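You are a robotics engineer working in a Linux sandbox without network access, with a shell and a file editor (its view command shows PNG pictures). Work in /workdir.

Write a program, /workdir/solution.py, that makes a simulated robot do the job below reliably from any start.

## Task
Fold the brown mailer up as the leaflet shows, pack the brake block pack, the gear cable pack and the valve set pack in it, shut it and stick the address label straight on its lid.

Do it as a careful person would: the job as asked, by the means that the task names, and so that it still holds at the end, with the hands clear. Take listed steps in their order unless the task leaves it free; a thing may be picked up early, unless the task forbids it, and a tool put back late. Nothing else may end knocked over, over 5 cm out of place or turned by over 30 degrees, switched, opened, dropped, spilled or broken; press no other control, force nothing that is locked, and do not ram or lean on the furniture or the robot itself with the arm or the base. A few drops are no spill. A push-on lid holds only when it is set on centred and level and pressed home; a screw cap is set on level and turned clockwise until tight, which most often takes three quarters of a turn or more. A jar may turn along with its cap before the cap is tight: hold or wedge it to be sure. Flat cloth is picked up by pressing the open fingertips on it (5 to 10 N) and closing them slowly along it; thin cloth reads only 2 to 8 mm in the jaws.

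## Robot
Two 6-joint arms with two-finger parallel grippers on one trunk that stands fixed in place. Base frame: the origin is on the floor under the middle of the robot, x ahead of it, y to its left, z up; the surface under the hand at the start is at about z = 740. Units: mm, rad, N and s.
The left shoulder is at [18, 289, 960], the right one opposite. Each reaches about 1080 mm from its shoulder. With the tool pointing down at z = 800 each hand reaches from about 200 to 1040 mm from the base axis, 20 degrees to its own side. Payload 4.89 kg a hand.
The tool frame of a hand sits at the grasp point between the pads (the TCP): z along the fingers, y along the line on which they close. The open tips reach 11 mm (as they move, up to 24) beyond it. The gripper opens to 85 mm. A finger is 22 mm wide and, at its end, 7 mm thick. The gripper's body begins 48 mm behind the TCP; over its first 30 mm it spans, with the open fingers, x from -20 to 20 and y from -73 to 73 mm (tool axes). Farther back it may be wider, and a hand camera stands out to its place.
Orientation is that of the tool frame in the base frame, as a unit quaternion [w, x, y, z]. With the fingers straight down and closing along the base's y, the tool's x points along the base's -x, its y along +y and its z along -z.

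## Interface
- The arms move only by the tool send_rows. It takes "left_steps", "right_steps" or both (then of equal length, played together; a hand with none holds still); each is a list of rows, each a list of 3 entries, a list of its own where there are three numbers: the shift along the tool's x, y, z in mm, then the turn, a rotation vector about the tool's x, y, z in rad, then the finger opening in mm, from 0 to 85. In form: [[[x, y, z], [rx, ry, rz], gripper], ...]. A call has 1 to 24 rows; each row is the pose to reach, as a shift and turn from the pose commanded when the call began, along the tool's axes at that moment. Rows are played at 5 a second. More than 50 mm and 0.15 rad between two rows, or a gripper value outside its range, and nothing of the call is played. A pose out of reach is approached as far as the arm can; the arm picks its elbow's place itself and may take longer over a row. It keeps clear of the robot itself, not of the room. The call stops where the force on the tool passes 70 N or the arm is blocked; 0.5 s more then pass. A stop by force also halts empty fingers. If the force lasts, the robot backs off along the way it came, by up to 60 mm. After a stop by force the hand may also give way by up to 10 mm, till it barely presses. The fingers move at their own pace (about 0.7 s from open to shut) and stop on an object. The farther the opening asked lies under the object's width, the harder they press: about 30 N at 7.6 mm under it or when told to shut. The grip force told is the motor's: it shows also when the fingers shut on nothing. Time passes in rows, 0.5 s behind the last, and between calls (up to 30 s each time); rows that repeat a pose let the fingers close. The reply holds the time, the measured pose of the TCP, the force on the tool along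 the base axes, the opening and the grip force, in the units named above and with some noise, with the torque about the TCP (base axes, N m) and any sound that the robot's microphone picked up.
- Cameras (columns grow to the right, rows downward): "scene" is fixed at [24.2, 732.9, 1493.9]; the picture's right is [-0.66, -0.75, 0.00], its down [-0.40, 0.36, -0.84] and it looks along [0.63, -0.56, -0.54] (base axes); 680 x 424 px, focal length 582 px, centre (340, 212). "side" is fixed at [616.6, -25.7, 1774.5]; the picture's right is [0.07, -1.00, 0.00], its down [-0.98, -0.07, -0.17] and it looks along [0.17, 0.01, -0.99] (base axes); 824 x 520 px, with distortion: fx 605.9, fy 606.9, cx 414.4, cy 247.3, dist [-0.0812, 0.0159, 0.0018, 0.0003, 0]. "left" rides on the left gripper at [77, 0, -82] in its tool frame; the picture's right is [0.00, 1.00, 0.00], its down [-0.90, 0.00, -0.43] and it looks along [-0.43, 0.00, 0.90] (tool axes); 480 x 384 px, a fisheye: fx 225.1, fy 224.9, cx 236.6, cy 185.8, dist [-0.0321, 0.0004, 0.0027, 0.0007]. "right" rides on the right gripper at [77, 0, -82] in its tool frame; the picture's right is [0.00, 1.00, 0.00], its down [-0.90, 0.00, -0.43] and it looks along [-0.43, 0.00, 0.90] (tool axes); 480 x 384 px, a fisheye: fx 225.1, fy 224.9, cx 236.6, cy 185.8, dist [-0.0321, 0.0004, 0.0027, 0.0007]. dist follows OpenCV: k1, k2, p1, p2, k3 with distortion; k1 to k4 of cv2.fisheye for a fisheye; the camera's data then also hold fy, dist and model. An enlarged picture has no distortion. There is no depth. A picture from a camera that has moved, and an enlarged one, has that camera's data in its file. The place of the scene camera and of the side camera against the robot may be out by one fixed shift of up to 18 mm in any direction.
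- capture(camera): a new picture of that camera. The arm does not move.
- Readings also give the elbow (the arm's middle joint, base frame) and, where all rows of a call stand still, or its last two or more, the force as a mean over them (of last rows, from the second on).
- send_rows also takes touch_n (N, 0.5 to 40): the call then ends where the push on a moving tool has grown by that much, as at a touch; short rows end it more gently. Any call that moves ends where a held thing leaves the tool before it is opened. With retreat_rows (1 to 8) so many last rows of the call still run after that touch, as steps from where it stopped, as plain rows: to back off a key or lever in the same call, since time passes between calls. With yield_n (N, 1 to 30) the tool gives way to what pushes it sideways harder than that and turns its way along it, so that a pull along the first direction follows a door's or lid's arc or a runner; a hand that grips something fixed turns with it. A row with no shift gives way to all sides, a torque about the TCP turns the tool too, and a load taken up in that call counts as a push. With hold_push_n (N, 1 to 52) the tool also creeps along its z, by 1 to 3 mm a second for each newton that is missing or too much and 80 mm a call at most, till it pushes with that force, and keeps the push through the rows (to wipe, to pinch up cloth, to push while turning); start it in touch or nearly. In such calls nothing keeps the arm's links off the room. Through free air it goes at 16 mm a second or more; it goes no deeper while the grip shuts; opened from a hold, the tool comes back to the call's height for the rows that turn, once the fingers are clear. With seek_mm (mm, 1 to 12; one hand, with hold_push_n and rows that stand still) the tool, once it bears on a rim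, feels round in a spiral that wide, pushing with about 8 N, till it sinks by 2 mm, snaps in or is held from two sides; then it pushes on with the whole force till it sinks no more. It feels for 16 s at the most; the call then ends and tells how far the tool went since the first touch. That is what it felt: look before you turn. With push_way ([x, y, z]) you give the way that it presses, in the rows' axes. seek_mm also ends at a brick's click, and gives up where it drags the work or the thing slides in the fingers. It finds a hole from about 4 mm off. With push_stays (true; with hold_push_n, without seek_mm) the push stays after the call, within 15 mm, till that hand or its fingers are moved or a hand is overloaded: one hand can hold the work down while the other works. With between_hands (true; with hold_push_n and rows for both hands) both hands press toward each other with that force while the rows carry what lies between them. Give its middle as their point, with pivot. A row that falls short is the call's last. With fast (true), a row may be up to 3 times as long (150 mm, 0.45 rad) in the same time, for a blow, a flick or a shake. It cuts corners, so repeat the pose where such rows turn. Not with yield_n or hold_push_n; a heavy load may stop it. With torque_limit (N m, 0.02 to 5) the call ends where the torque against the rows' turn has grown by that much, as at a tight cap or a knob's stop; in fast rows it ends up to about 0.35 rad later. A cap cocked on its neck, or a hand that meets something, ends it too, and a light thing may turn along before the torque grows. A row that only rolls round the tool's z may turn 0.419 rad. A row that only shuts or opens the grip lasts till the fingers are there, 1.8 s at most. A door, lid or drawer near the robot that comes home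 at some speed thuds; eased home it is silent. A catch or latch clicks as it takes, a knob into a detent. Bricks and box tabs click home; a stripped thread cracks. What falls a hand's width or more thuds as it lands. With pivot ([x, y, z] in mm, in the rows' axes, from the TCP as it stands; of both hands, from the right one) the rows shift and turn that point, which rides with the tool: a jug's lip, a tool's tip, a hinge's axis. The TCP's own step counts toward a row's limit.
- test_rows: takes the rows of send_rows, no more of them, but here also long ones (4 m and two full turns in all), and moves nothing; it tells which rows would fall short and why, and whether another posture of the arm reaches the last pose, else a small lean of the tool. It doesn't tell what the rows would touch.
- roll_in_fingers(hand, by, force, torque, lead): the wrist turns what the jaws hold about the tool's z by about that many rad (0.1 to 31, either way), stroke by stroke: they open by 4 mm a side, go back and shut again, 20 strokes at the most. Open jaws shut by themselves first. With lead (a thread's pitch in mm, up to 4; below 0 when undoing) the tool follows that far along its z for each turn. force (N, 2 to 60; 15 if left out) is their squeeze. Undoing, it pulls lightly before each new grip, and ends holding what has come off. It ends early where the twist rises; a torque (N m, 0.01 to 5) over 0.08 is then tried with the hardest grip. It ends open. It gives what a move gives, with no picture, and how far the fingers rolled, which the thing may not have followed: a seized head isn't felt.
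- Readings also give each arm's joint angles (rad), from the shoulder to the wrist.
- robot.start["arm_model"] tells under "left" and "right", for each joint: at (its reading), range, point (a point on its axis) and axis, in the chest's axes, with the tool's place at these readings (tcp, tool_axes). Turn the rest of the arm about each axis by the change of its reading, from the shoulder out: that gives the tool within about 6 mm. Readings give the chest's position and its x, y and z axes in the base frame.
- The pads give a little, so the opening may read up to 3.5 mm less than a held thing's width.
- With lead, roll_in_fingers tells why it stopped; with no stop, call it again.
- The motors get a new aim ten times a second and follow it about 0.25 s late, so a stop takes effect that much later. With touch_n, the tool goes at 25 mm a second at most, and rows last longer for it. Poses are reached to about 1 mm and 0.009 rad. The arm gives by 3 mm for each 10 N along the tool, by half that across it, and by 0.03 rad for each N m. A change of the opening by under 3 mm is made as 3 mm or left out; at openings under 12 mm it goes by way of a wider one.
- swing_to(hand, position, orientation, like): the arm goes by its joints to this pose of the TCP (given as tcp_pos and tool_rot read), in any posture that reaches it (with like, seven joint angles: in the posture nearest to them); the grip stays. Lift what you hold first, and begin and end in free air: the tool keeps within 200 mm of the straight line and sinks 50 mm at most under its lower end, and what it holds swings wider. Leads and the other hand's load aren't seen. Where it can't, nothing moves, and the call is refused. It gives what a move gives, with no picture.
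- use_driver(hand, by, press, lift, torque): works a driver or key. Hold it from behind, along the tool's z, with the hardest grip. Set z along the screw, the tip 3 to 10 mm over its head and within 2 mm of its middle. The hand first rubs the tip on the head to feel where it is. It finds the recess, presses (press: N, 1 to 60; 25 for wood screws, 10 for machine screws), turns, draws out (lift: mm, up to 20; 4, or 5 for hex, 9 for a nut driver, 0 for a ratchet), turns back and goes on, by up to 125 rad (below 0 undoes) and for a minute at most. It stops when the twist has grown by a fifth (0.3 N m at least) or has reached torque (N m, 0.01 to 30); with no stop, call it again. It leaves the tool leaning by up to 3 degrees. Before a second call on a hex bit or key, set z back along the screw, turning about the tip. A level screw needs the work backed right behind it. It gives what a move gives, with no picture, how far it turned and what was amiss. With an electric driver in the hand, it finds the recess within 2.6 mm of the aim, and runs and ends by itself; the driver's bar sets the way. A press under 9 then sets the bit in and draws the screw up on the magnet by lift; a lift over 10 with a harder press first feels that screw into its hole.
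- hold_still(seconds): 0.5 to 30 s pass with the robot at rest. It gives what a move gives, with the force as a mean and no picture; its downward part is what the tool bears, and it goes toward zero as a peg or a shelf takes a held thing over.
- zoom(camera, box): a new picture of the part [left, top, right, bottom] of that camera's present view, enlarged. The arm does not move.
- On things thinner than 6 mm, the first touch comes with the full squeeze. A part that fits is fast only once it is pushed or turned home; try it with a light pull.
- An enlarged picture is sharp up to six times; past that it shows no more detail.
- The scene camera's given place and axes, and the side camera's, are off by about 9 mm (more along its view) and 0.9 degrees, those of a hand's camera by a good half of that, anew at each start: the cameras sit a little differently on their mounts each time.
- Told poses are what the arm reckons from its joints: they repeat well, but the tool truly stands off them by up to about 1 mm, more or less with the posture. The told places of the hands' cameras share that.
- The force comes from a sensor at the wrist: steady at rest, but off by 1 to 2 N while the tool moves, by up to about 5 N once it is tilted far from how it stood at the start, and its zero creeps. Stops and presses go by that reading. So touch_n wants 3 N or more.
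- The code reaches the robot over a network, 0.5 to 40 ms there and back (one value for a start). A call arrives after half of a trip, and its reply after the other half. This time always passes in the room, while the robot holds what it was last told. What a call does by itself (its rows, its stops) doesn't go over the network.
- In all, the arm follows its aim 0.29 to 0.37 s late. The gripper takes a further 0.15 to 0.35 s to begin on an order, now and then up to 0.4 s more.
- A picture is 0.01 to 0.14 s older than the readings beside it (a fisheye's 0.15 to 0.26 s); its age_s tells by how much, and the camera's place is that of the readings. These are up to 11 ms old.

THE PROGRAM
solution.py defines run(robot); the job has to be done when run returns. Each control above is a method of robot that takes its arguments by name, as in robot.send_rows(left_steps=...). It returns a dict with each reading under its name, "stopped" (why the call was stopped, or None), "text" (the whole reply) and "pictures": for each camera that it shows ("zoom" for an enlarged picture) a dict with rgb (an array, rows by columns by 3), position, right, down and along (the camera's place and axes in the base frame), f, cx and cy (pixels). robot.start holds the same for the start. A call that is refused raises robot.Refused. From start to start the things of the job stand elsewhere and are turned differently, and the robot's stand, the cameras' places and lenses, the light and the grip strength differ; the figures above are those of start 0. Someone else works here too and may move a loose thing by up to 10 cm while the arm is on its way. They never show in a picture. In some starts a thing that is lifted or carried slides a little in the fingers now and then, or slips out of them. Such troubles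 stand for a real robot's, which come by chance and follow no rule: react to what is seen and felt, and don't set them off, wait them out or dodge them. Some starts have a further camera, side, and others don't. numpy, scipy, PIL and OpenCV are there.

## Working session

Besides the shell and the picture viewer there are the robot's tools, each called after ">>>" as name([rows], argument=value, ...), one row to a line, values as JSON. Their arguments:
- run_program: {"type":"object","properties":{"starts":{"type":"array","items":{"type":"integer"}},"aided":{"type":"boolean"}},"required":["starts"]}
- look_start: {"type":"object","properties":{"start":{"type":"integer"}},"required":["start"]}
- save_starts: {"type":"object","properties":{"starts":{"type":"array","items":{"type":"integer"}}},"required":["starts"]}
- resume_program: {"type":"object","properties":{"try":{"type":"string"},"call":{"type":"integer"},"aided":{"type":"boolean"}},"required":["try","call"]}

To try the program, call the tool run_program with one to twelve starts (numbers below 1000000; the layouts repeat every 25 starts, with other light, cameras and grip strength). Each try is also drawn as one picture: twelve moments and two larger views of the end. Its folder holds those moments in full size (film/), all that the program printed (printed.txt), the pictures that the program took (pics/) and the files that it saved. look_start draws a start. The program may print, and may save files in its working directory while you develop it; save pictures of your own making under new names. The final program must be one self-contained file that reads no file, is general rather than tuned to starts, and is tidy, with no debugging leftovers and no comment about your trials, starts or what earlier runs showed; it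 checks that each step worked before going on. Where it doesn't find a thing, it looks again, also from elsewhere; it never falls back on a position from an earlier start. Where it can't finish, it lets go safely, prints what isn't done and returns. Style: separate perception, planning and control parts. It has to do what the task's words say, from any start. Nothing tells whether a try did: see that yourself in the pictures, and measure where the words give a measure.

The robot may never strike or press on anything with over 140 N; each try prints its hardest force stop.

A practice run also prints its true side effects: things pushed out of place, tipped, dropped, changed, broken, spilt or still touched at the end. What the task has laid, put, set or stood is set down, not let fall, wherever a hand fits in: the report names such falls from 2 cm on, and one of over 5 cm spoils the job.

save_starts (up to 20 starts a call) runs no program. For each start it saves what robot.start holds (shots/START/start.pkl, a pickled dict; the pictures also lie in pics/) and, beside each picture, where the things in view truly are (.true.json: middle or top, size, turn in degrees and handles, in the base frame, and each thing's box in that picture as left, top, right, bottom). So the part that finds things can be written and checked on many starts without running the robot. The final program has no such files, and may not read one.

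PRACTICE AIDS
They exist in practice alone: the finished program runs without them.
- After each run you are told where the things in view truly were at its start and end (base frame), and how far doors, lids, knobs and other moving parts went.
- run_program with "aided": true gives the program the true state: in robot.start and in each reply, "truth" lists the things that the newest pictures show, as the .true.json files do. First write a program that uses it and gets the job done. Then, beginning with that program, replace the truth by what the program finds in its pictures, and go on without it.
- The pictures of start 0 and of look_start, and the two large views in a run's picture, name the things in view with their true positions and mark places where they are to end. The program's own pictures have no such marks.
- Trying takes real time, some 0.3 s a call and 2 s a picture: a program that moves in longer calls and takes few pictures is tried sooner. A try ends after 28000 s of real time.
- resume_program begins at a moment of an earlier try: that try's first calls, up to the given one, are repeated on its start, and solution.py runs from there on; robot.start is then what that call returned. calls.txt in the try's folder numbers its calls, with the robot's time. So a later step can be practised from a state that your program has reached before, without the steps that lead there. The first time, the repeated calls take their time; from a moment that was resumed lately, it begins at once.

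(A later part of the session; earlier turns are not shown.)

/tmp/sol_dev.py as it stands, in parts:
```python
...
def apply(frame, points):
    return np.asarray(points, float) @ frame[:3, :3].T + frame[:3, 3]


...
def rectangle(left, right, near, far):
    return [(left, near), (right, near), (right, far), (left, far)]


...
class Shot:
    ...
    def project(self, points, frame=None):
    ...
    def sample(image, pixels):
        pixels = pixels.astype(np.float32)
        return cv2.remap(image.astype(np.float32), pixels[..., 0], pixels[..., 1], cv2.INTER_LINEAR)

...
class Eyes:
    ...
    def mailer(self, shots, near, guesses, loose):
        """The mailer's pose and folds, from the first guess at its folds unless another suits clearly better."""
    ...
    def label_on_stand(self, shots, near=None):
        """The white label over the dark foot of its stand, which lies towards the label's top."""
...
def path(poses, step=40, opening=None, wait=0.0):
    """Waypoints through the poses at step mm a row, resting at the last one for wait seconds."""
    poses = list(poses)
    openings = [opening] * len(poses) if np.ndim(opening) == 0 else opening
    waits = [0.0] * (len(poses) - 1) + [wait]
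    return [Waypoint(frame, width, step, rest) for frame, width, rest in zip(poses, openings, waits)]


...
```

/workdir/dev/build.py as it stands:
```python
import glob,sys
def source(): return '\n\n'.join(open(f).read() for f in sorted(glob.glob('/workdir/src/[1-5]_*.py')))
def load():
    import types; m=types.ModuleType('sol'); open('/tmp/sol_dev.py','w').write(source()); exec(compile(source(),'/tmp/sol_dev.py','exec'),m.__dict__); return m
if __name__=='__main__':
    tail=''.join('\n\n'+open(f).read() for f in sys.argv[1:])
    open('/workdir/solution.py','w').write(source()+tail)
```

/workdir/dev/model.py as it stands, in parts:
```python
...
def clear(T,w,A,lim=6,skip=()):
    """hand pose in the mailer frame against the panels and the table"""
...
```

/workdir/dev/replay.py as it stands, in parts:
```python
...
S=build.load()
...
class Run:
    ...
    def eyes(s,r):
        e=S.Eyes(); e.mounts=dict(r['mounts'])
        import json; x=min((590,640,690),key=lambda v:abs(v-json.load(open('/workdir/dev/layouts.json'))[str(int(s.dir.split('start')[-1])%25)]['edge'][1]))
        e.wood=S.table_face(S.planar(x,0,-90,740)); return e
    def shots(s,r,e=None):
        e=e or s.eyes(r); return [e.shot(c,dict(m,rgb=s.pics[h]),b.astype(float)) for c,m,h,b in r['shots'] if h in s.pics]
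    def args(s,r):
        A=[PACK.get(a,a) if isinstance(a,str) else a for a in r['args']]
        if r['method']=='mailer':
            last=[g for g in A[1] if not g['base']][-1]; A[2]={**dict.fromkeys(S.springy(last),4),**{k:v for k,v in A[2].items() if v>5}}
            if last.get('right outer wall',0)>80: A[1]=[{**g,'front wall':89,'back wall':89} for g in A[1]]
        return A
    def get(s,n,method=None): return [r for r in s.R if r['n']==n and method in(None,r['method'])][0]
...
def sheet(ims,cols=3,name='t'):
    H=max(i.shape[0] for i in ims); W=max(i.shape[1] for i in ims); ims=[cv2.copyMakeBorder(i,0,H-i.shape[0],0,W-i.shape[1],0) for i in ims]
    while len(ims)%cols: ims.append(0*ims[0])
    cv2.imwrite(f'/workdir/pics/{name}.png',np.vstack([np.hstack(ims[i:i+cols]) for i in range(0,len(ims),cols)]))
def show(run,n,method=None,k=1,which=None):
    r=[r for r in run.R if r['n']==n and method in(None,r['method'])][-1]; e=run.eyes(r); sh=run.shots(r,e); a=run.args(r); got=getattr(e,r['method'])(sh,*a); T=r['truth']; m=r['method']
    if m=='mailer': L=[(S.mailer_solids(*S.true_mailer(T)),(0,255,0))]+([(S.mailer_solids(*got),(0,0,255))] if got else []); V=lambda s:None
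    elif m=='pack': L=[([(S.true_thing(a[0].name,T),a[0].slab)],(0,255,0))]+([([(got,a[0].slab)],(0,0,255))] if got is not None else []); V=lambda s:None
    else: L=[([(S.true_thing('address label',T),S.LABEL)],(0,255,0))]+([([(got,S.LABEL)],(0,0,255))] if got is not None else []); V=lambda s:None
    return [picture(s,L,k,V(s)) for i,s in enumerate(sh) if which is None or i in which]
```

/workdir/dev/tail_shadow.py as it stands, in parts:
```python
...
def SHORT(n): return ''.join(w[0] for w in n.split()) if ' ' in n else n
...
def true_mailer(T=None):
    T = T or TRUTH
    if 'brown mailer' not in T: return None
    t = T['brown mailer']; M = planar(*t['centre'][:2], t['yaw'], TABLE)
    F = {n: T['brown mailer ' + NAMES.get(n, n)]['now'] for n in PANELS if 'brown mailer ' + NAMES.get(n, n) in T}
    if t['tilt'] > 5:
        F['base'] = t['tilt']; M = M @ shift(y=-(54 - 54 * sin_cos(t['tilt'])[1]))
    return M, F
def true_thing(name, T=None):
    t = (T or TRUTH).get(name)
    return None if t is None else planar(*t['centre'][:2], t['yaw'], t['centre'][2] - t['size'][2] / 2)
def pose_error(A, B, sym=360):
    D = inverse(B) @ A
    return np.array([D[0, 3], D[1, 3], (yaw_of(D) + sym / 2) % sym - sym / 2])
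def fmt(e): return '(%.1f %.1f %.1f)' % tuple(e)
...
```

```bash
cd /workdir; export OMP_NUM_THREADS=1; cat > dev/t15.py <<'E'
"""lid estimate after shutting in all recorded runs"""
import sys; sys.path.insert(0,'/workdir/dev')
from replay import *
import os; exec(os.environ.get("X",""),S.__dict__)
for name in sys.argv[1:]:
  for d in sorted(glob.glob(f'/workdir/runs/{name}*')):
    try: run=Run(d.split('/')[-1])
    except Exception: continue
    o=[]
    for r in run.R:
        if r['method']!='mailer': continue
        M,F=S.true_mailer(r['truth'])
        if F.get('lid',0)<60: continue
        e=run.eyes(r); sh=run.shots(r,e); a=run.args(r)
        if not sh: continue
        g=e.mailer(sh,*a)
        o.append(f"{r['n']}:"+('NONE' if g is None else f"{S.fmt(S.pose_error(g[0],M))}lid{g[1]['lid']:.0f}/{F['lid']:.0f}t{g[1]['tuck']:.0f}"))
    if o: print(d.split('/')[-1],*o[:4],flush=True)
E
python3 dev/t15.py 07 08; python3 - <<'E'
import sys; sys.path.insert(0,'/workdir/dev')
from replay import *
run=Run('082_start31'); ims=show(run,340,'mailer',2); sheet([i[100:600,130:830] for i in ims],2)
E
```

```text
070_start1 360:(0.9 -1.5 -0.3)lid91/91t90 369:(1.2 -2.7 -0.1)lid90/91t90 378:(0.9 -1.2 0.4)lid90/92t90
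077_start7 364:(1.4 -2.5 0.3)lid86/91t90 370:(-0.1 -2.2 -0.3)lid84/91t90 380:(1.1 -1.9 0.1)lid86/92t90 389:(-0.9 -2.4 -0.0)lid88/92t88
081_start12 421:(1.1 -2.5 -0.3)lid90/91t90 430:(0.6 -3.2 -0.4)lid89/91t90 439:(1.5 -2.1 -0.3)lid91/92t90
081_start5 375:(0.6 -2.4 -0.4)lid89/91t90 384:(-0.2 -2.6 -0.3)lid91/91t85 393:(0.8 -2.4 -0.5)lid86/92t85
081_start9 380:(0.5 -1.9 -0.0)lid91/91t90 389:(0.1 -3.2 -0.0)lid90/91t90 398:(-0.1 -2.2 0.2)lid91/92t90
082_start25 342:(-0.1 -2.4 0.2)lid85/91t90 348:(-1.1 -2.3 0.0)lid84/91t90 358:(0.1 -2.2 0.2)lid90/92t90 367:(-1.1 -2.8 0.0)lid90/92t90
082_start28 342:(1.6 -3.0 -0.6)lid91/91t90 351:(0.8 -4.2 -0.2)lid91/91t90 360:(1.1 -2.6 -0.5)lid92/92t90
082_start31 341:(0.4 -2.7 -0.2)lid86/91t90 347:(0.6 -2.3 -0.4)lid85/91t90 353:(0.4 -2.4 -0.3)lid85/91t90 359:(0.6 -2.3 -0.4)lid85/91t90
082_start33 335:(-0.6 -2.5 0.1)lid90/91t90 344:(-2.1 -2.9 -0.0)lid90/91t90 353:(-0.3 -2.3 0.0)lid85/92t90
082_start35 332:(-1.3 -2.3 0.3)lid90/91t90 341:(-1.9 -2.4 0.1)lid90/91t90 350:(-1.0 -2.2 0.1)lid85/92t90Traceback (most recent call last):
  File "<stdin>", line 3, in <module>
  File "/workdir/dev/replay.py", line 40, in show
    r=[r for r in run.R if r['n']==n and method in(None,r['method'])][-1]; e=run.eyes(r); sh=run.shots(r,e); a=run.args(r); got=getattr(e,r['method'])(sh,*a); T=r['truth']; m=r['method']
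      ~~~~~~~~~~~~~~~~~~~~~~~~~~~~~~~~~~~~~~~~~~~~~~~~~~~~~~~~~~~~~~~^^^^
IndexError: list index out of range
```

View /workdir/pics/t.png

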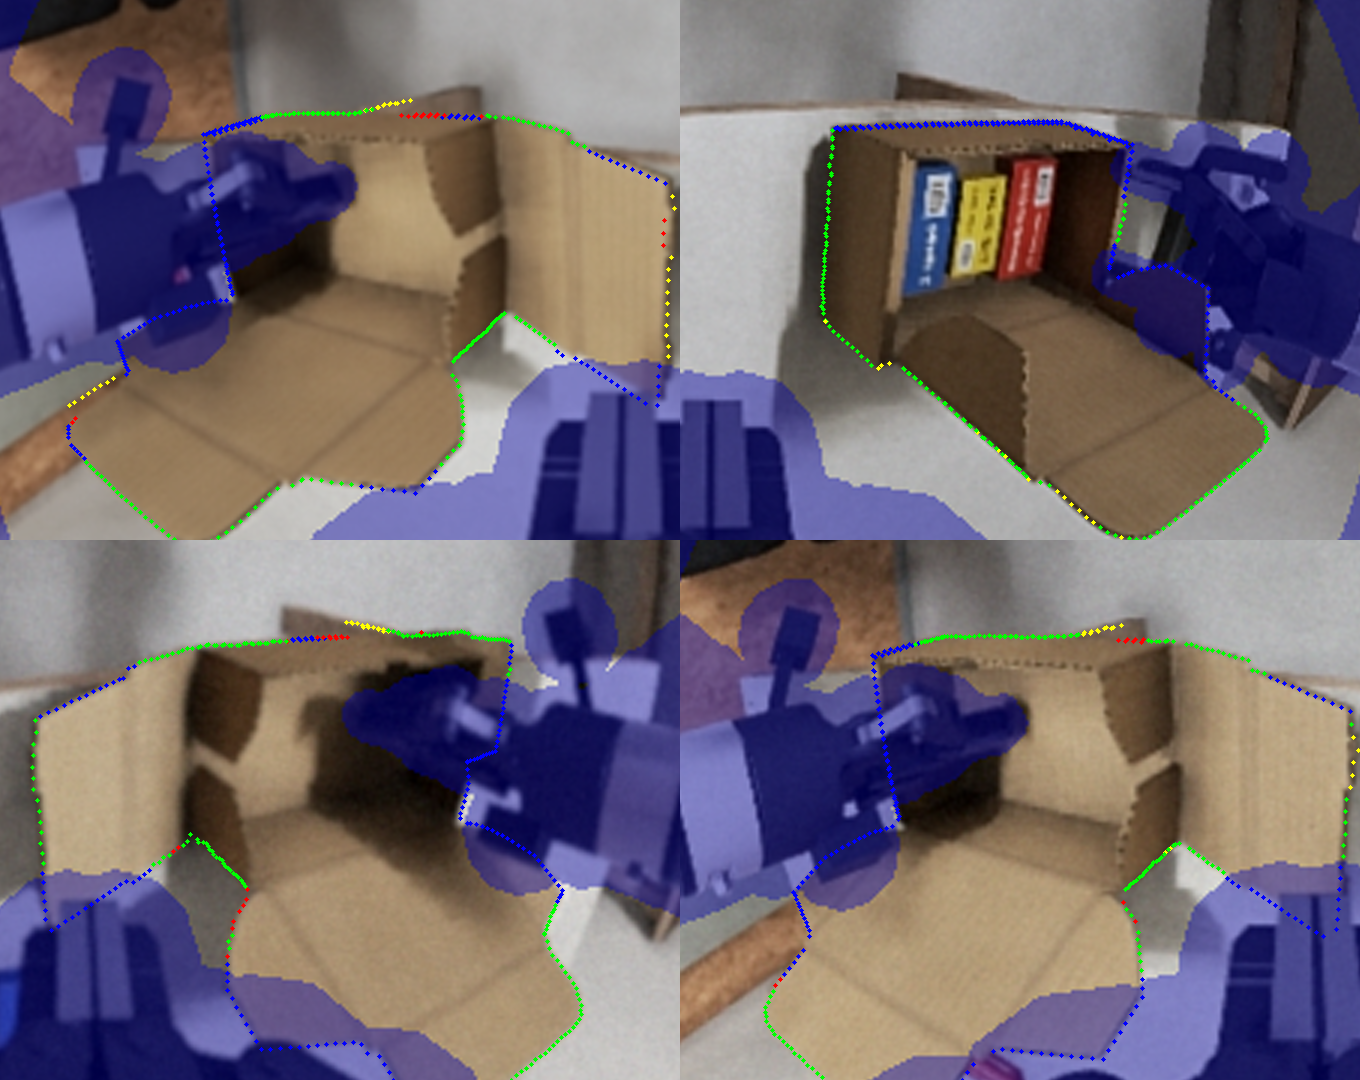

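```bash
cd /workdir; export OMP_NUM_THREADS=1; python3 - <<'E'
import sys; sys.path.insert(0,'/workdir/dev')
from replay import *
run=Run('082_start31'); r=run.get(341); M,F=S.true_mailer(r['truth']); print({S.SHORT(a):round(b,1) for a,b in F.items()}); print({S.SHORT(a):round(b,1) for a,b in run.args(r)[1][0].items()},run.args(r)[2])
ims=show(run,341,'mailer',5); sh=run.shots(r)
o=[]
for i,s in zip(ims,sh):
    c=(s.project(S.apply(M,(0,0,30)))*5).astype(int); o.append(i[c[1]-300:c[1]+300,c[0]-330:c[0]+330])
sheet(o,2)
E
```

```text
{'fw': 89.2, 'bw': 91.2, 'lid': 91.3, 'tuck': 88.3, 'rbe': 89.5, 'rfe': 89.5, 'row': 89.5, 'rwt': 87.7, 'riw': 91.6, 'rw': 89.3, 'lbe': 89.5, 'lfe': 89.5, 'low': 89.6, 'lwt': 82.3, 'liw': 96.9, 'lw': 91.2}
{'base': 0, 'bw': 89, 'lid': 91, 'fw': 89, 'lfe': 90, 'rfe': 90, 'lbe': 90, 'rbe': 90, 'row': 90, 'rwt': 87, 'riw': 93, 'low': 90, 'lwt': 87, 'liw': 93, 'rw': np.float64(91.9), 'lw': np.float64(93.6), 'tuck': 90} {'left wing': 4, 'lid': 15, 'right wing': 4, 'tuck': 15}
```

View /workdir/pics/t.png

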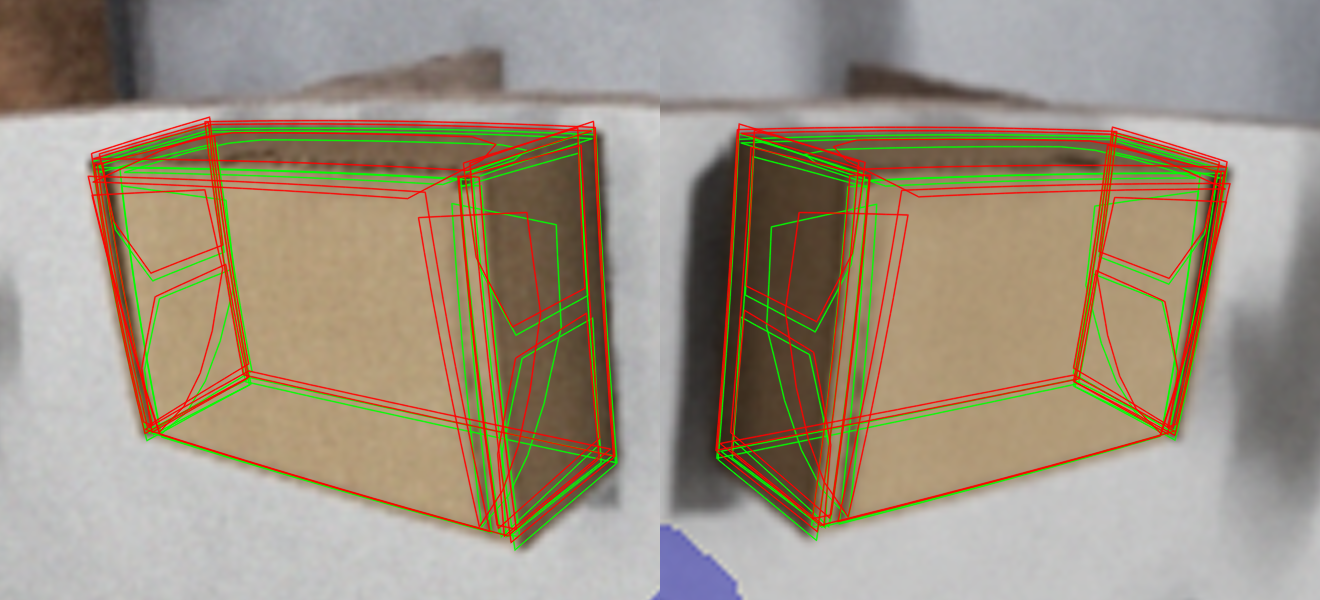

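```bash
cd /workdir; export OMP_NUM_THREADS=1; python3 - <<'E'
import sys; sys.path.insert(0,'/workdir/dev')
from replay import *
for d in sorted(glob.glob('/workdir/runs/08[12]*')):
    R=pickle.load(open(d+'/record.pkl','rb')); o=[]
    for r in R:
        if r['method']!='mailer': continue
        M,F=S.true_mailer(r['truth'])
        if F.get('left outer wall',0)>80: o.append(f"{F['back wall']:.0f}/{F['front wall']:.0f}/{F['lid']:.0f}")
    print(d[-11:],*o)
E
cat src/4_control.py
```

```text
081_start12 89/90/0 89/90/0 89/90/0 89/90/0 89/90/0 89/90/0 90/90/2 90/90/-0 90/90/0 90/90/-0 90/90/-0 90/90/21 90/90/21 91/89/91 91/89/91 91/89/92
/081_start5 89/90/0 89/90/0 89/90/0 89/90/0 89/90/0 89/90/0 90/90/1 90/90/0 90/90/0 90/90/-0 90/90/-0 89/90/21 89/90/21 91/89/91 91/89/91 91/89/92
/081_start9 89/90/0 89/90/-0 89/90/-0 89/90/-0 89/90/-0 89/90/-0 89/90/-0 90/90/-1 90/90/-1 90/90/-1 90/90/-1 89/90/22 89/90/22 91/89/91 91/89/91 91/89/92
082_start25 89/90/0 89/90/0 89/90/0 89/90/0 89/90/0 89/90/0 89/90/1 90/90/0 90/90/2 90/90/1 90/90/1 90/90/21 90/90/21 91/89/91 91/89/91 91/89/92 91/89/92 91/89/92
082_start28 89/90/-0 89/90/-0 89/90/-0 89/90/-0 89/90/-0 89/90/-0 90/90/1 90/90/0 90/90/1 90/90/-0 90/90/-0 90/90/21 90/90/21 91/89/91 91/89/91 91/89/92
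082_start31 89/90/0 89/90/-0 89/90/-0 89/90/-0 89/90/-0 89/90/-0 89/90/-0 90/90/0 90/90/0 90/90/1 90/90/0 90/90/0 90/90/23 90/90/22 91/89/91 91/89/91 91/89/91 91/89/91 91/89/91
082_start33 89/89/0 89/90/-0 89/90/-0 89/90/-0 89/90/-0 89/90/-0 90/90/0 90/90/-0 90/90/1 90/90/1 90/90/1 89/90/22 89/90/22 91/89/91 91/89/91 91/89/92
082_start35 89/90/0 89/90/0 89/90/0 89/90/0 89/90/0 89/90/0 90/90/0 90/90/0 90/90/1 90/90/0 90/90/0 90/90/21 90/90/21 91/89/91 91/89/91 91/89/92
082_start36
# ======================================================================================
# Control: checked moves, touches and readings
# ======================================================================================

class Rig:
    """Moves the hands through waypoints in the base frame and keeps the latest readings."""

    ROW_TIME = 0.2
    ROW_TURN = 7.5
    ROWS_A_CALL = 24
    STIFFNESS = 2.5

    def __init__(self, robot):
        self.robot = robot
        self.reading = robot.start
        self.arms = {hand: Arm(robot.start, hand) for hand in HANDS}
        self.commanded = {hand: self.measured(hand) for hand in HANDS}
        self.aim = dict(self.commanded)
        self.opening = {hand: min(85.0, self.width(hand)) for hand in HANDS}
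        self.table_front = 550.0
        self.heard = ''
        self.at_rest = True

    def measured(self, hand):
        w, x, y, z = self.reading[f'{hand}_tool_rot']
        return pose(self.reading[f'{hand}_tcp_pos'], Rotation.from_quat([x, y, z, w]).as_matrix())

    def joints(self, hand):
        return np.array(self.reading[f'{hand}_joint angles'])[Arm.MOVING]

    def width(self, hand):
        return self.reading[f'{hand}_grip_width']

    def squeeze(self, hand):
        return self.reading[f'{hand}_finger_force']

    def lift_force(self, hand):
        return self.reading[f'{hand}_contact_force'][2]

    def balls(self):
        """Balls that cover both arms and hands as they stand."""
        parts = []
        for hand in HANDS:
            fingers = hand_balls(self.width(hand))
            parts += [self.arms[hand].balls(self.joints(hand)),
                      np.column_stack([apply(self.measured(hand), fingers[:, :3]), fingers[:, 3]])]
        return np.vstack(parts)

    def picture(self, camera):
        """A picture is a little old when it comes, so the arms first come to rest."""
        if not self.at_rest:
            self.reading, self.at_rest = self.robot.hold_still(seconds=0.5), True
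        return self.robot.capture(camera=camera)['pictures'][camera]

    def rows(self, start, opening, waypoints):
        """The poses and openings, one for each row, that lead through the waypoints."""
        rows = []
        for point in waypoints:
            distance, angle = apart(start, point.pose)
            count = max(1, int(np.ceil(max(distance / point.step, angle / self.ROW_TURN) - 1e-6)))
            goal = opening if point.opening is None else point.opening
            rows += [(blend(start, point.pose, part), opening + part * (goal - opening))
                     for part in np.arange(1, count + 1) / count]
            rows += [rows[-1]] * round(point.wait / self.ROW_TIME)
            start, opening = point.pose, goal
        return rows

    def reaches(self, hand, target):
        joints = self.joints(hand)
        for part in np.linspace(0, 1, 7)[1:]:
            joints = self.arms[hand].solve(blend(self.aim[hand], target, part), joints)
            if joints is None:
                return False
        return joints[2] > 0.25

    def check(self, rows):
        """Refuse rows that are out of reach, or bring an arm to the table or to the other arm."""
        joints = {hand: self.joints(hand) for hand in HANDS}
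        balls = {hand: self.arms[hand].balls(joints[hand]) for hand in HANDS}
        count = len(rows['left'])
        for index in (*range(1, count - 1, 2), count - 1):
            for hand in HANDS:
                solved = self.arms[hand].solve(rows[hand][index][0], joints[hand])
                if solved is None:
                    raise Trouble(f'a path is out of reach of the {hand} arm')
                if solved is not joints[hand]:
                    joints[hand], balls[hand] = solved, self.arms[hand].balls(solved)
                x, _, z, radius = balls[hand].T
                if (np.hypot(np.maximum(self.table_front - x, 0), np.maximum(z - TABLE, 0)) < radius + 5).any():
                    raise Trouble(f'a path would bring the {hand} arm to the table')
            left, right = balls['left'], balls['right']
            if (np.linalg.norm(left[:, None, :3] - right[:, :3], axis=2) < left[:, 3:] + right[:, 3]).any():
                raise Trouble('a path would bring the arms together')

    def move(self, paths, **options):
        """Play the hands' paths together. Tells whether a touch that was asked for ended the move."""
        rows = self.in_step({hand: self.rows(self.aim[hand], self.opening[hand], paths.get(hand, []))
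                             for hand in HANDS})
        self.check(rows)
        self.at_rest, resumed = False, 0
        while rows['left']:
            stop, played = self.send({hand: rows[hand][:self.ROWS_A_CALL] for hand in HANDS}, paths, options)
            rows = {hand: rows[hand][played:] for hand in HANDS}
            if not stop:
                continue
            if 'left the tool' in stop and resumed < 8:
                # This stop also comes when a finger leaves the card; the job checks its own grips.
                resumed += 1
                lead = {hand: self.rows(self.commanded[hand], rows[hand][0][1], path([rows[hand][0][0]], 20))
                        for hand in HANDS}
                rows = {hand: first + rows[hand][1:] for hand, first in self.in_step(lead).items()}
                continue
            self.aim.update({hand: self.commanded[hand] for hand in paths})
            if 'touch_n' in options and 'asked' in stop:
                return True
            self.aim = dict(self.commanded)
            raise Trouble(stop)
        return False

    def in_step(self, rows):
        """Both hands' rows at one length: a hand that is done stays where it is."""
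        count = max(map(len, rows.values()))
        last = {hand: rows[hand][-1] if rows[hand] else (self.aim[hand], self.opening[hand]) for hand in HANDS}
        return {hand: rows[hand] + [last[hand]] * (count - len(rows[hand])) for hand in HANDS}

    def send(self, rows, moving, options):
        """One call. Gives why it was stopped, if it was, and how many rows were completed."""
        steps = {}
        for hand in HANDS:
            here = self.commanded[hand]
            if hand in moving or not np.array_equal(here, rows[hand][0][0]):
                steps[f'{hand}_steps'] = [[apply(inverse(here), frame[:3, 3]).tolist(), twist(here, frame).tolist(),
                                           float(np.clip(opening, 0, 85))] for frame, opening in rows[hand]]
        self.reading = self.robot.send_rows(**steps, **options)
        self.heard += ''.join(re.findall(r'heard:(.*)', self.reading['text']))
        short = re.search(r'.*out of reach.*', self.reading['text'])
        stop, last = self.reading['stopped'] or (short and short.group()), len(rows['left'])
        row = re.search(r'row (\d+)', stop or '')
        last = min(int(row.group(1)), last) if row else last
        for hand in HANDS:
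            self.aim[hand], self.opening[hand] = rows[hand][last - 1]
            self.commanded[hand] = self.measured(hand) if stop else self.aim[hand]
        return stop, last - 1 if stop else last

    def grip(self, hand, opening):
        self.move({hand: path([self.aim[hand]], opening=opening, wait=FINGER_TIME)})

    def feel(self, hand, target, force=4):
        """Go slowly towards the target. Tells whether the hand touched something on its way."""
        return self.move({hand: path([target], 8)}, touch_n=force)

    def bear_down(self, hand, force, idle):
        """Press down with about this force; idle is what the sensor read before the touch."""
        for _ in range(4):
            missing = force - (self.lift_force(hand) - idle)
            if abs(missing) < 0.12 * force:
                return
            self.move({hand: path([raised(self.aim[hand], -missing / self.STIFFNESS)], 4, wait=0.2)})
        if abs(force - (self.lift_force(hand) - idle)) > 0.4 * force:
            raise Trouble(f'the {hand} hand finds nothing firm to press on')
```

```bash
cd /workdir; cat runs/082_start36/printed.txt; ls runs/082_start36 runs/082_start36/film; python3 - <<'E'
import json
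L=json.load(open('/workdir/dev/layouts.json')); print(L['11'])
E
```

```text
[0] find the;   [28] BAD label_on_stand NONE  
  [33] BAD label_on_stand NONE  
[45] bring the; Stopped: there is no free place for the valve set pack. Not done: bring the mailer to the edge of the table, fold the front wall, fold the back wall, fold the ears, fold the side walls, put the packs in, fold the wings and the tuck, shut the lid, stick the label on.
[50] t=80 end
runs/082_start36:
calls.txt
film
film.png
log.pkl
pics
printed.txt
record.pkl
solution.py

runs/082_start36/film:
00_0s.png
01_6s.png
02_17s.png
03_23s.png
04_28s.png
05_35s.png
06_46s.png
07_53s.png
08_59s.png
09_67s.png
10_78s.png
11_80s.png
{'edge': [586, 596], 'cams': ['scene', 'right', 'left', 'side'], 'brown mailer': [704.0, -12.0, 741.0, -100.0], 'brake block pack': [746.0, -355.0, 749.0, -107.0], 'gear cable pack': [893.0, -333.0, 748.0, -37.0], 'valve set pack': [802.0, -233.0, 748.0, 27.0], 'address label': [769.0, 255.0, 800.0, -95.0], 'label stand': [801.0, 252.0, 770.0, -95.0]}
```

```bash
cd /workdir; export OMP_NUM_THREADS=1; python3 - <<'E'
import sys; sys.path.insert(0,'/workdir/dev')
from replay import *
run=Run('082_start36')
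print([(r['n'],r['method']) for r in run.R])
ims=show(run,28,'label_on_stand',1); sheet(ims,4)
E
```

```text
[(0, 'flat_mailer'), (28, 'flat_mailer'), (28, 'calibrate'), (28, 'label_on_stand'), (33, 'label_on_stand'), (37, 'label_on_stand'), (37, 'pack'), (37, 'pack'), (37, 'pack'), (48, 'pack')]
```

View /workdir/pics/t.png

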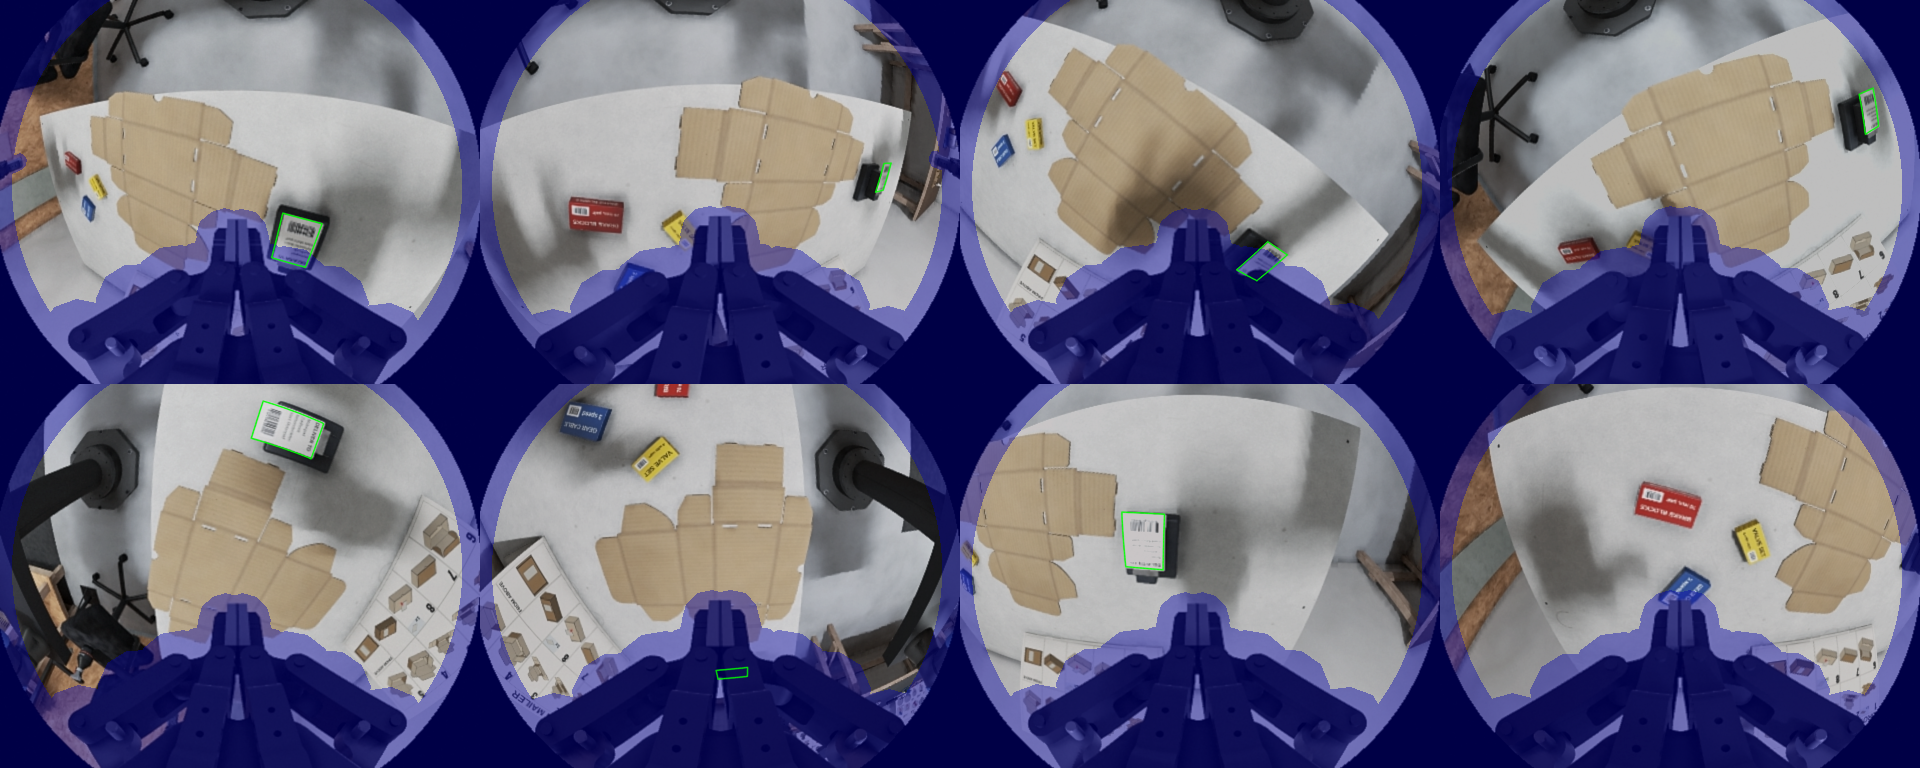

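```bash
cd /workdir; export OMP_NUM_THREADS=1; cat > dev/t16.py <<'E'
"""label_on_stand internals on all surveys"""
import sys; sys.path.insert(0,'/workdir/dev')
from replay import *
import os; exec(os.environ.get("X",""),S.__dict__)
_s,_f=S.search,S.fit_thing; L=[]
def search(*a): r=_s(*a); L.append(('s',r,a)); return r
def fit(*a): r=_f(*a); L.append(('f',r,a)); return r
S.search,S.fit_thing=search,fit
for name in sys.argv[1:]:
  for d in sorted(glob.glob(f'/workdir/runs/{name}*')):
    try: run=Run(d.split('/')[-1])
    except Exception: continue
    for r in run.R:
        if r['method']!='label_on_stand': continue
        e=run.eyes(r); sh=run.shots(r,e); L.clear()
        if not sh: continue
        t0=time.time(); g=e.label_on_stand(sh,*run.args(r)); T=S.true_thing('address label',r['truth'])
        ss=[x for x in L if x[0]=='s' and len(x[2][3])==1]; b=max(ss,key=lambda x:x[1][1]) if ss else None
        print(d.split('/')[-1],r['n'],len(sh),'NONE' if g is None else S.fmt(S.pose_error(g,T)),'| search',S.fmt(S.pose_error(b[1][0],T)),f'{b[1][1]:.2f}',[sh.index(l.shot) for l in b[2][0]],'| fits',*[f'{S.fmt(S.pose_error(x[1][0],T))}{x[1][1]:.2f}' for x in L if x[0]=='f'][:3],f'{time.time()-t0:.1f}s',flush=True)
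E
python3 dev/t16.py 082 081 070
```

```text
082_start25 28 8 (-0.8 0.1 -0.0) | search (-1.2 -0.1 -3.0) 0.71 [6] | fits (-0.8 0.1 -0.0)1.00 (-0.8 0.0 -0.0)1.00 (-0.8 0.1 -0.0)1.00 0.5s
082_start25 361 1 (-0.6 -0.6 0.2) | search (-2.0 -2.9 -3.0) 0.89 [0] | fits (-0.6 -0.6 0.2)1.00 (-0.6 -0.6 0.2)1.00 (-0.5 -0.6 0.3)1.00 0.2s
082_start28 28 8 (-0.2 -10.3 -0.0) | search (0.5 1.2 -1.0) 0.78 [4] | fits (-0.1 0.6 0.0)0.76 (-0.2 -10.3 -0.0)0.95 (-0.1 10.6 0.2)0.79 0.5s
082_start28 345 1 (-0.6 -1.9 0.1) | search (-0.4 -2.6 -1.0) 0.84 [0] | fits (-0.6 -1.9 0.1)1.00 (-0.6 -1.9 0.1)1.00 (-0.6 -1.9 0.1)1.00 0.3s
082_start31 28 8 (-1.2 0.5 0.1) | search (-0.8 -1.5 -2.0) 0.78 [4] | fits (-1.2 0.5 0.1)1.00 (-1.2 0.5 0.1)1.00 (-1.2 0.5 0.1)1.00 0.5s
082_start33 28 8 (-0.5 -1.6 -0.9) | search (-1.5 0.7 -10.0) 0.89 [6] | fits (-0.5 -1.6 -0.9)0.94 (-0.5 -1.6 -0.9)0.94 (-0.3 9.5 -1.0)0.88 0.5s
082_start33 338 1 (-0.9 -1.0 -0.2) | search (0.6 -2.7 2.0) 0.80 [0] | fits (-0.9 -1.0 -0.2)0.90 (-0.9 -1.0 -0.1)0.90 (-0.9 -1.0 -0.2)0.92 0.2s
082_start35 28 8 (-0.7 1.2 0.3) | search (-2.0 5.0 -6.0) 0.68 [4] | fits (-0.7 1.2 0.3)1.00 (-0.7 1.2 0.3)1.00 (-0.1 12.7 -0.2)0.81 0.5s
082_start35 335 1 (-1.5 -1.0 1.1) | search (-2.9 -0.8 0.0) 0.87 [0] | fits (-2.1 -0.9 0.1)0.81 (-1.5 -1.0 1.1)0.91 (-1.5 -1.0 1.1)0.91 0.2s
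082_start36 28 8 NONE | search (-327.1 -288.3 -1.0) 0.31 [2] | fits (-327.1 -288.3 -1.0)0.00 (-327.3 -296.3 -1.0)0.00 (-327.0 -280.3 -1.0)0.00 0.5s
082_start36 33 1 NONE | search (-349.3 10.6 179.0) 0.32 [0] | fits (-349.3 10.6 179.0)0.00 (-349.1 18.6 179.0)0.00 (-349.4 2.6 179.0)0.00 0.3s
082_start36 37 1 (-2.1 1.0 0.4) | search (-3.1 0.7 -1.0) 0.92 [0] | fits (-2.1 1.0 0.4)0.91 (-2.1 0.9 0.4)0.91 (-2.1 1.0 0.4)0.91 0.3s
081_start12 28 8 (-0.7 -0.3 0.6) | search (-2.1 0.7 2.0) 0.75 [6] | fits (-0.7 -0.3 0.6)0.94 (-0.6 -10.9 1.1)0.90 (-0.8 9.9 0.9)0.75 0.5s
081_start12 424 1 (-0.6 -1.6 0.5) | search (0.6 5.7 2.0) 0.75 [0] | fits (-0.6 9.5 0.8)0.87 (-0.6 -1.6 0.5)0.89 (-0.6 9.5 0.8)0.87 0.2s
081_start5 28 8 (-0.7 -1.0 -0.5) | search (0.3 -2.0 -2.0) 0.75 [6] | fits (-0.7 -1.0 -0.5)1.00 (-0.7 -12.1 -0.2)1.00 (-0.3 9.3 -1.3)0.86 0.5s
081_start5 378 1 (-0.9 -1.7 -0.1) | search (-1.0 0.4 -2.0) 0.80 [0] | fits (-0.9 -1.7 -0.1)0.96 (-0.9 -1.7 -0.2)0.96 (-0.6 9.4 0.0)0.87 0.2s
081_start9 28 8 (-1.0 0.3 0.6) | search (-3.0 -1.0 0.0) 0.80 [6] | fits (-1.0 0.3 0.6)0.97 (-0.9 -10.7 0.7)0.97 (-1.0 10.3 -0.0)0.80 0.5s
081_start9 383 1 (-1.1 -1.1 0.4) | search (0.6 -1.7 0.0) 0.88 [0] | fits (-1.1 -1.1 0.4)0.91 (-1.1 -10.5 0.5)0.73 (-1.0 10.5 0.0)0.89 0.2s
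070_start1 28 8 (-0.9 0.5 -0.3) | search (2.0 1.4 -1.0) 0.88 [6] | fits (-0.9 0.5 -0.3)1.00 (-1.1 -10.4 -0.5)0.93 (-0.9 11.1 -0.4)0.82 0.5s
070_start1 363 1 (-0.7 -0.1 0.1) | search (-0.8 -2.4 -1.0) 0.87 [0] | fits (-0.7 -0.1 0.1)0.96 (-0.7 -0.1 0.1)0.96 (-0.7 -0.1 0.1)0.96 0.2s
070_start12 28 8 (-0.4 -11.1 1.0) | search (-2.1 0.7 2.0) 0.75 [6] | fits (-0.6 -0.3 0.6)0.97 (-0.4 -11.1 1.0)1.00 (-0.7 9.9 0.3)0.75 0.5s
070_start5 28 8 (-0.5 -1.3 -0.5) | search (0.3 -2.0 -2.0) 0.75 [6] | fits (-0.5 -1.3 -0.5)1.00 (-0.5 -1.3 -0.5)1.00 (-0.1 9.1 -1.5)0.81 0.5s
070_start9 28 8 (-1.0 -11.2 0.3) | search (1.0 -1.0 0.0) 0.79 [6] | fits (-1.0 -0.2 0.0)0.97 (-1.0 -11.2 0.3)1.00 (-0.9 10.2 0.1)0.84 0.4s
```

```bash
cd /workdir; export OMP_NUM_THREADS=1; python3 - <<'E'
import sys; sys.path.insert(0,'/workdir/dev')
from replay import *
o=[]
for name,n,w in (('081_start12',424,0),('081_start9',383,0),('082_start35',335,0),('082_start28',28,4),('081_start5',28,6),('082_start36',28,4)):
    run=Run(name); r=run.get(n,'label_on_stand'); s=run.shots(r)[w]; T=S.true_thing('address label',r['truth'])
    xs,ys=np.meshgrid(np.arange(-70,70,.4),np.arange(110,-70,-.4)); P=S.apply(T,np.stack([xs,ys,0*xs],-1)); px=s.project(P)
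    im=np.clip(s.sample(s.rgb,px)[...,::-1]*170,0,255); im[s.sample(s.seen,px)<.5]+=(60,0,0); im=np.clip(im,0,255).astype(np.uint8)
    cv2.rectangle(im,(int(45/.4),int(72/.4)),(int(95/.4),int(148/.4)),(0,255,0),1); o.append(im)
sheet(o,3)
E
```

```text
(no output)
```

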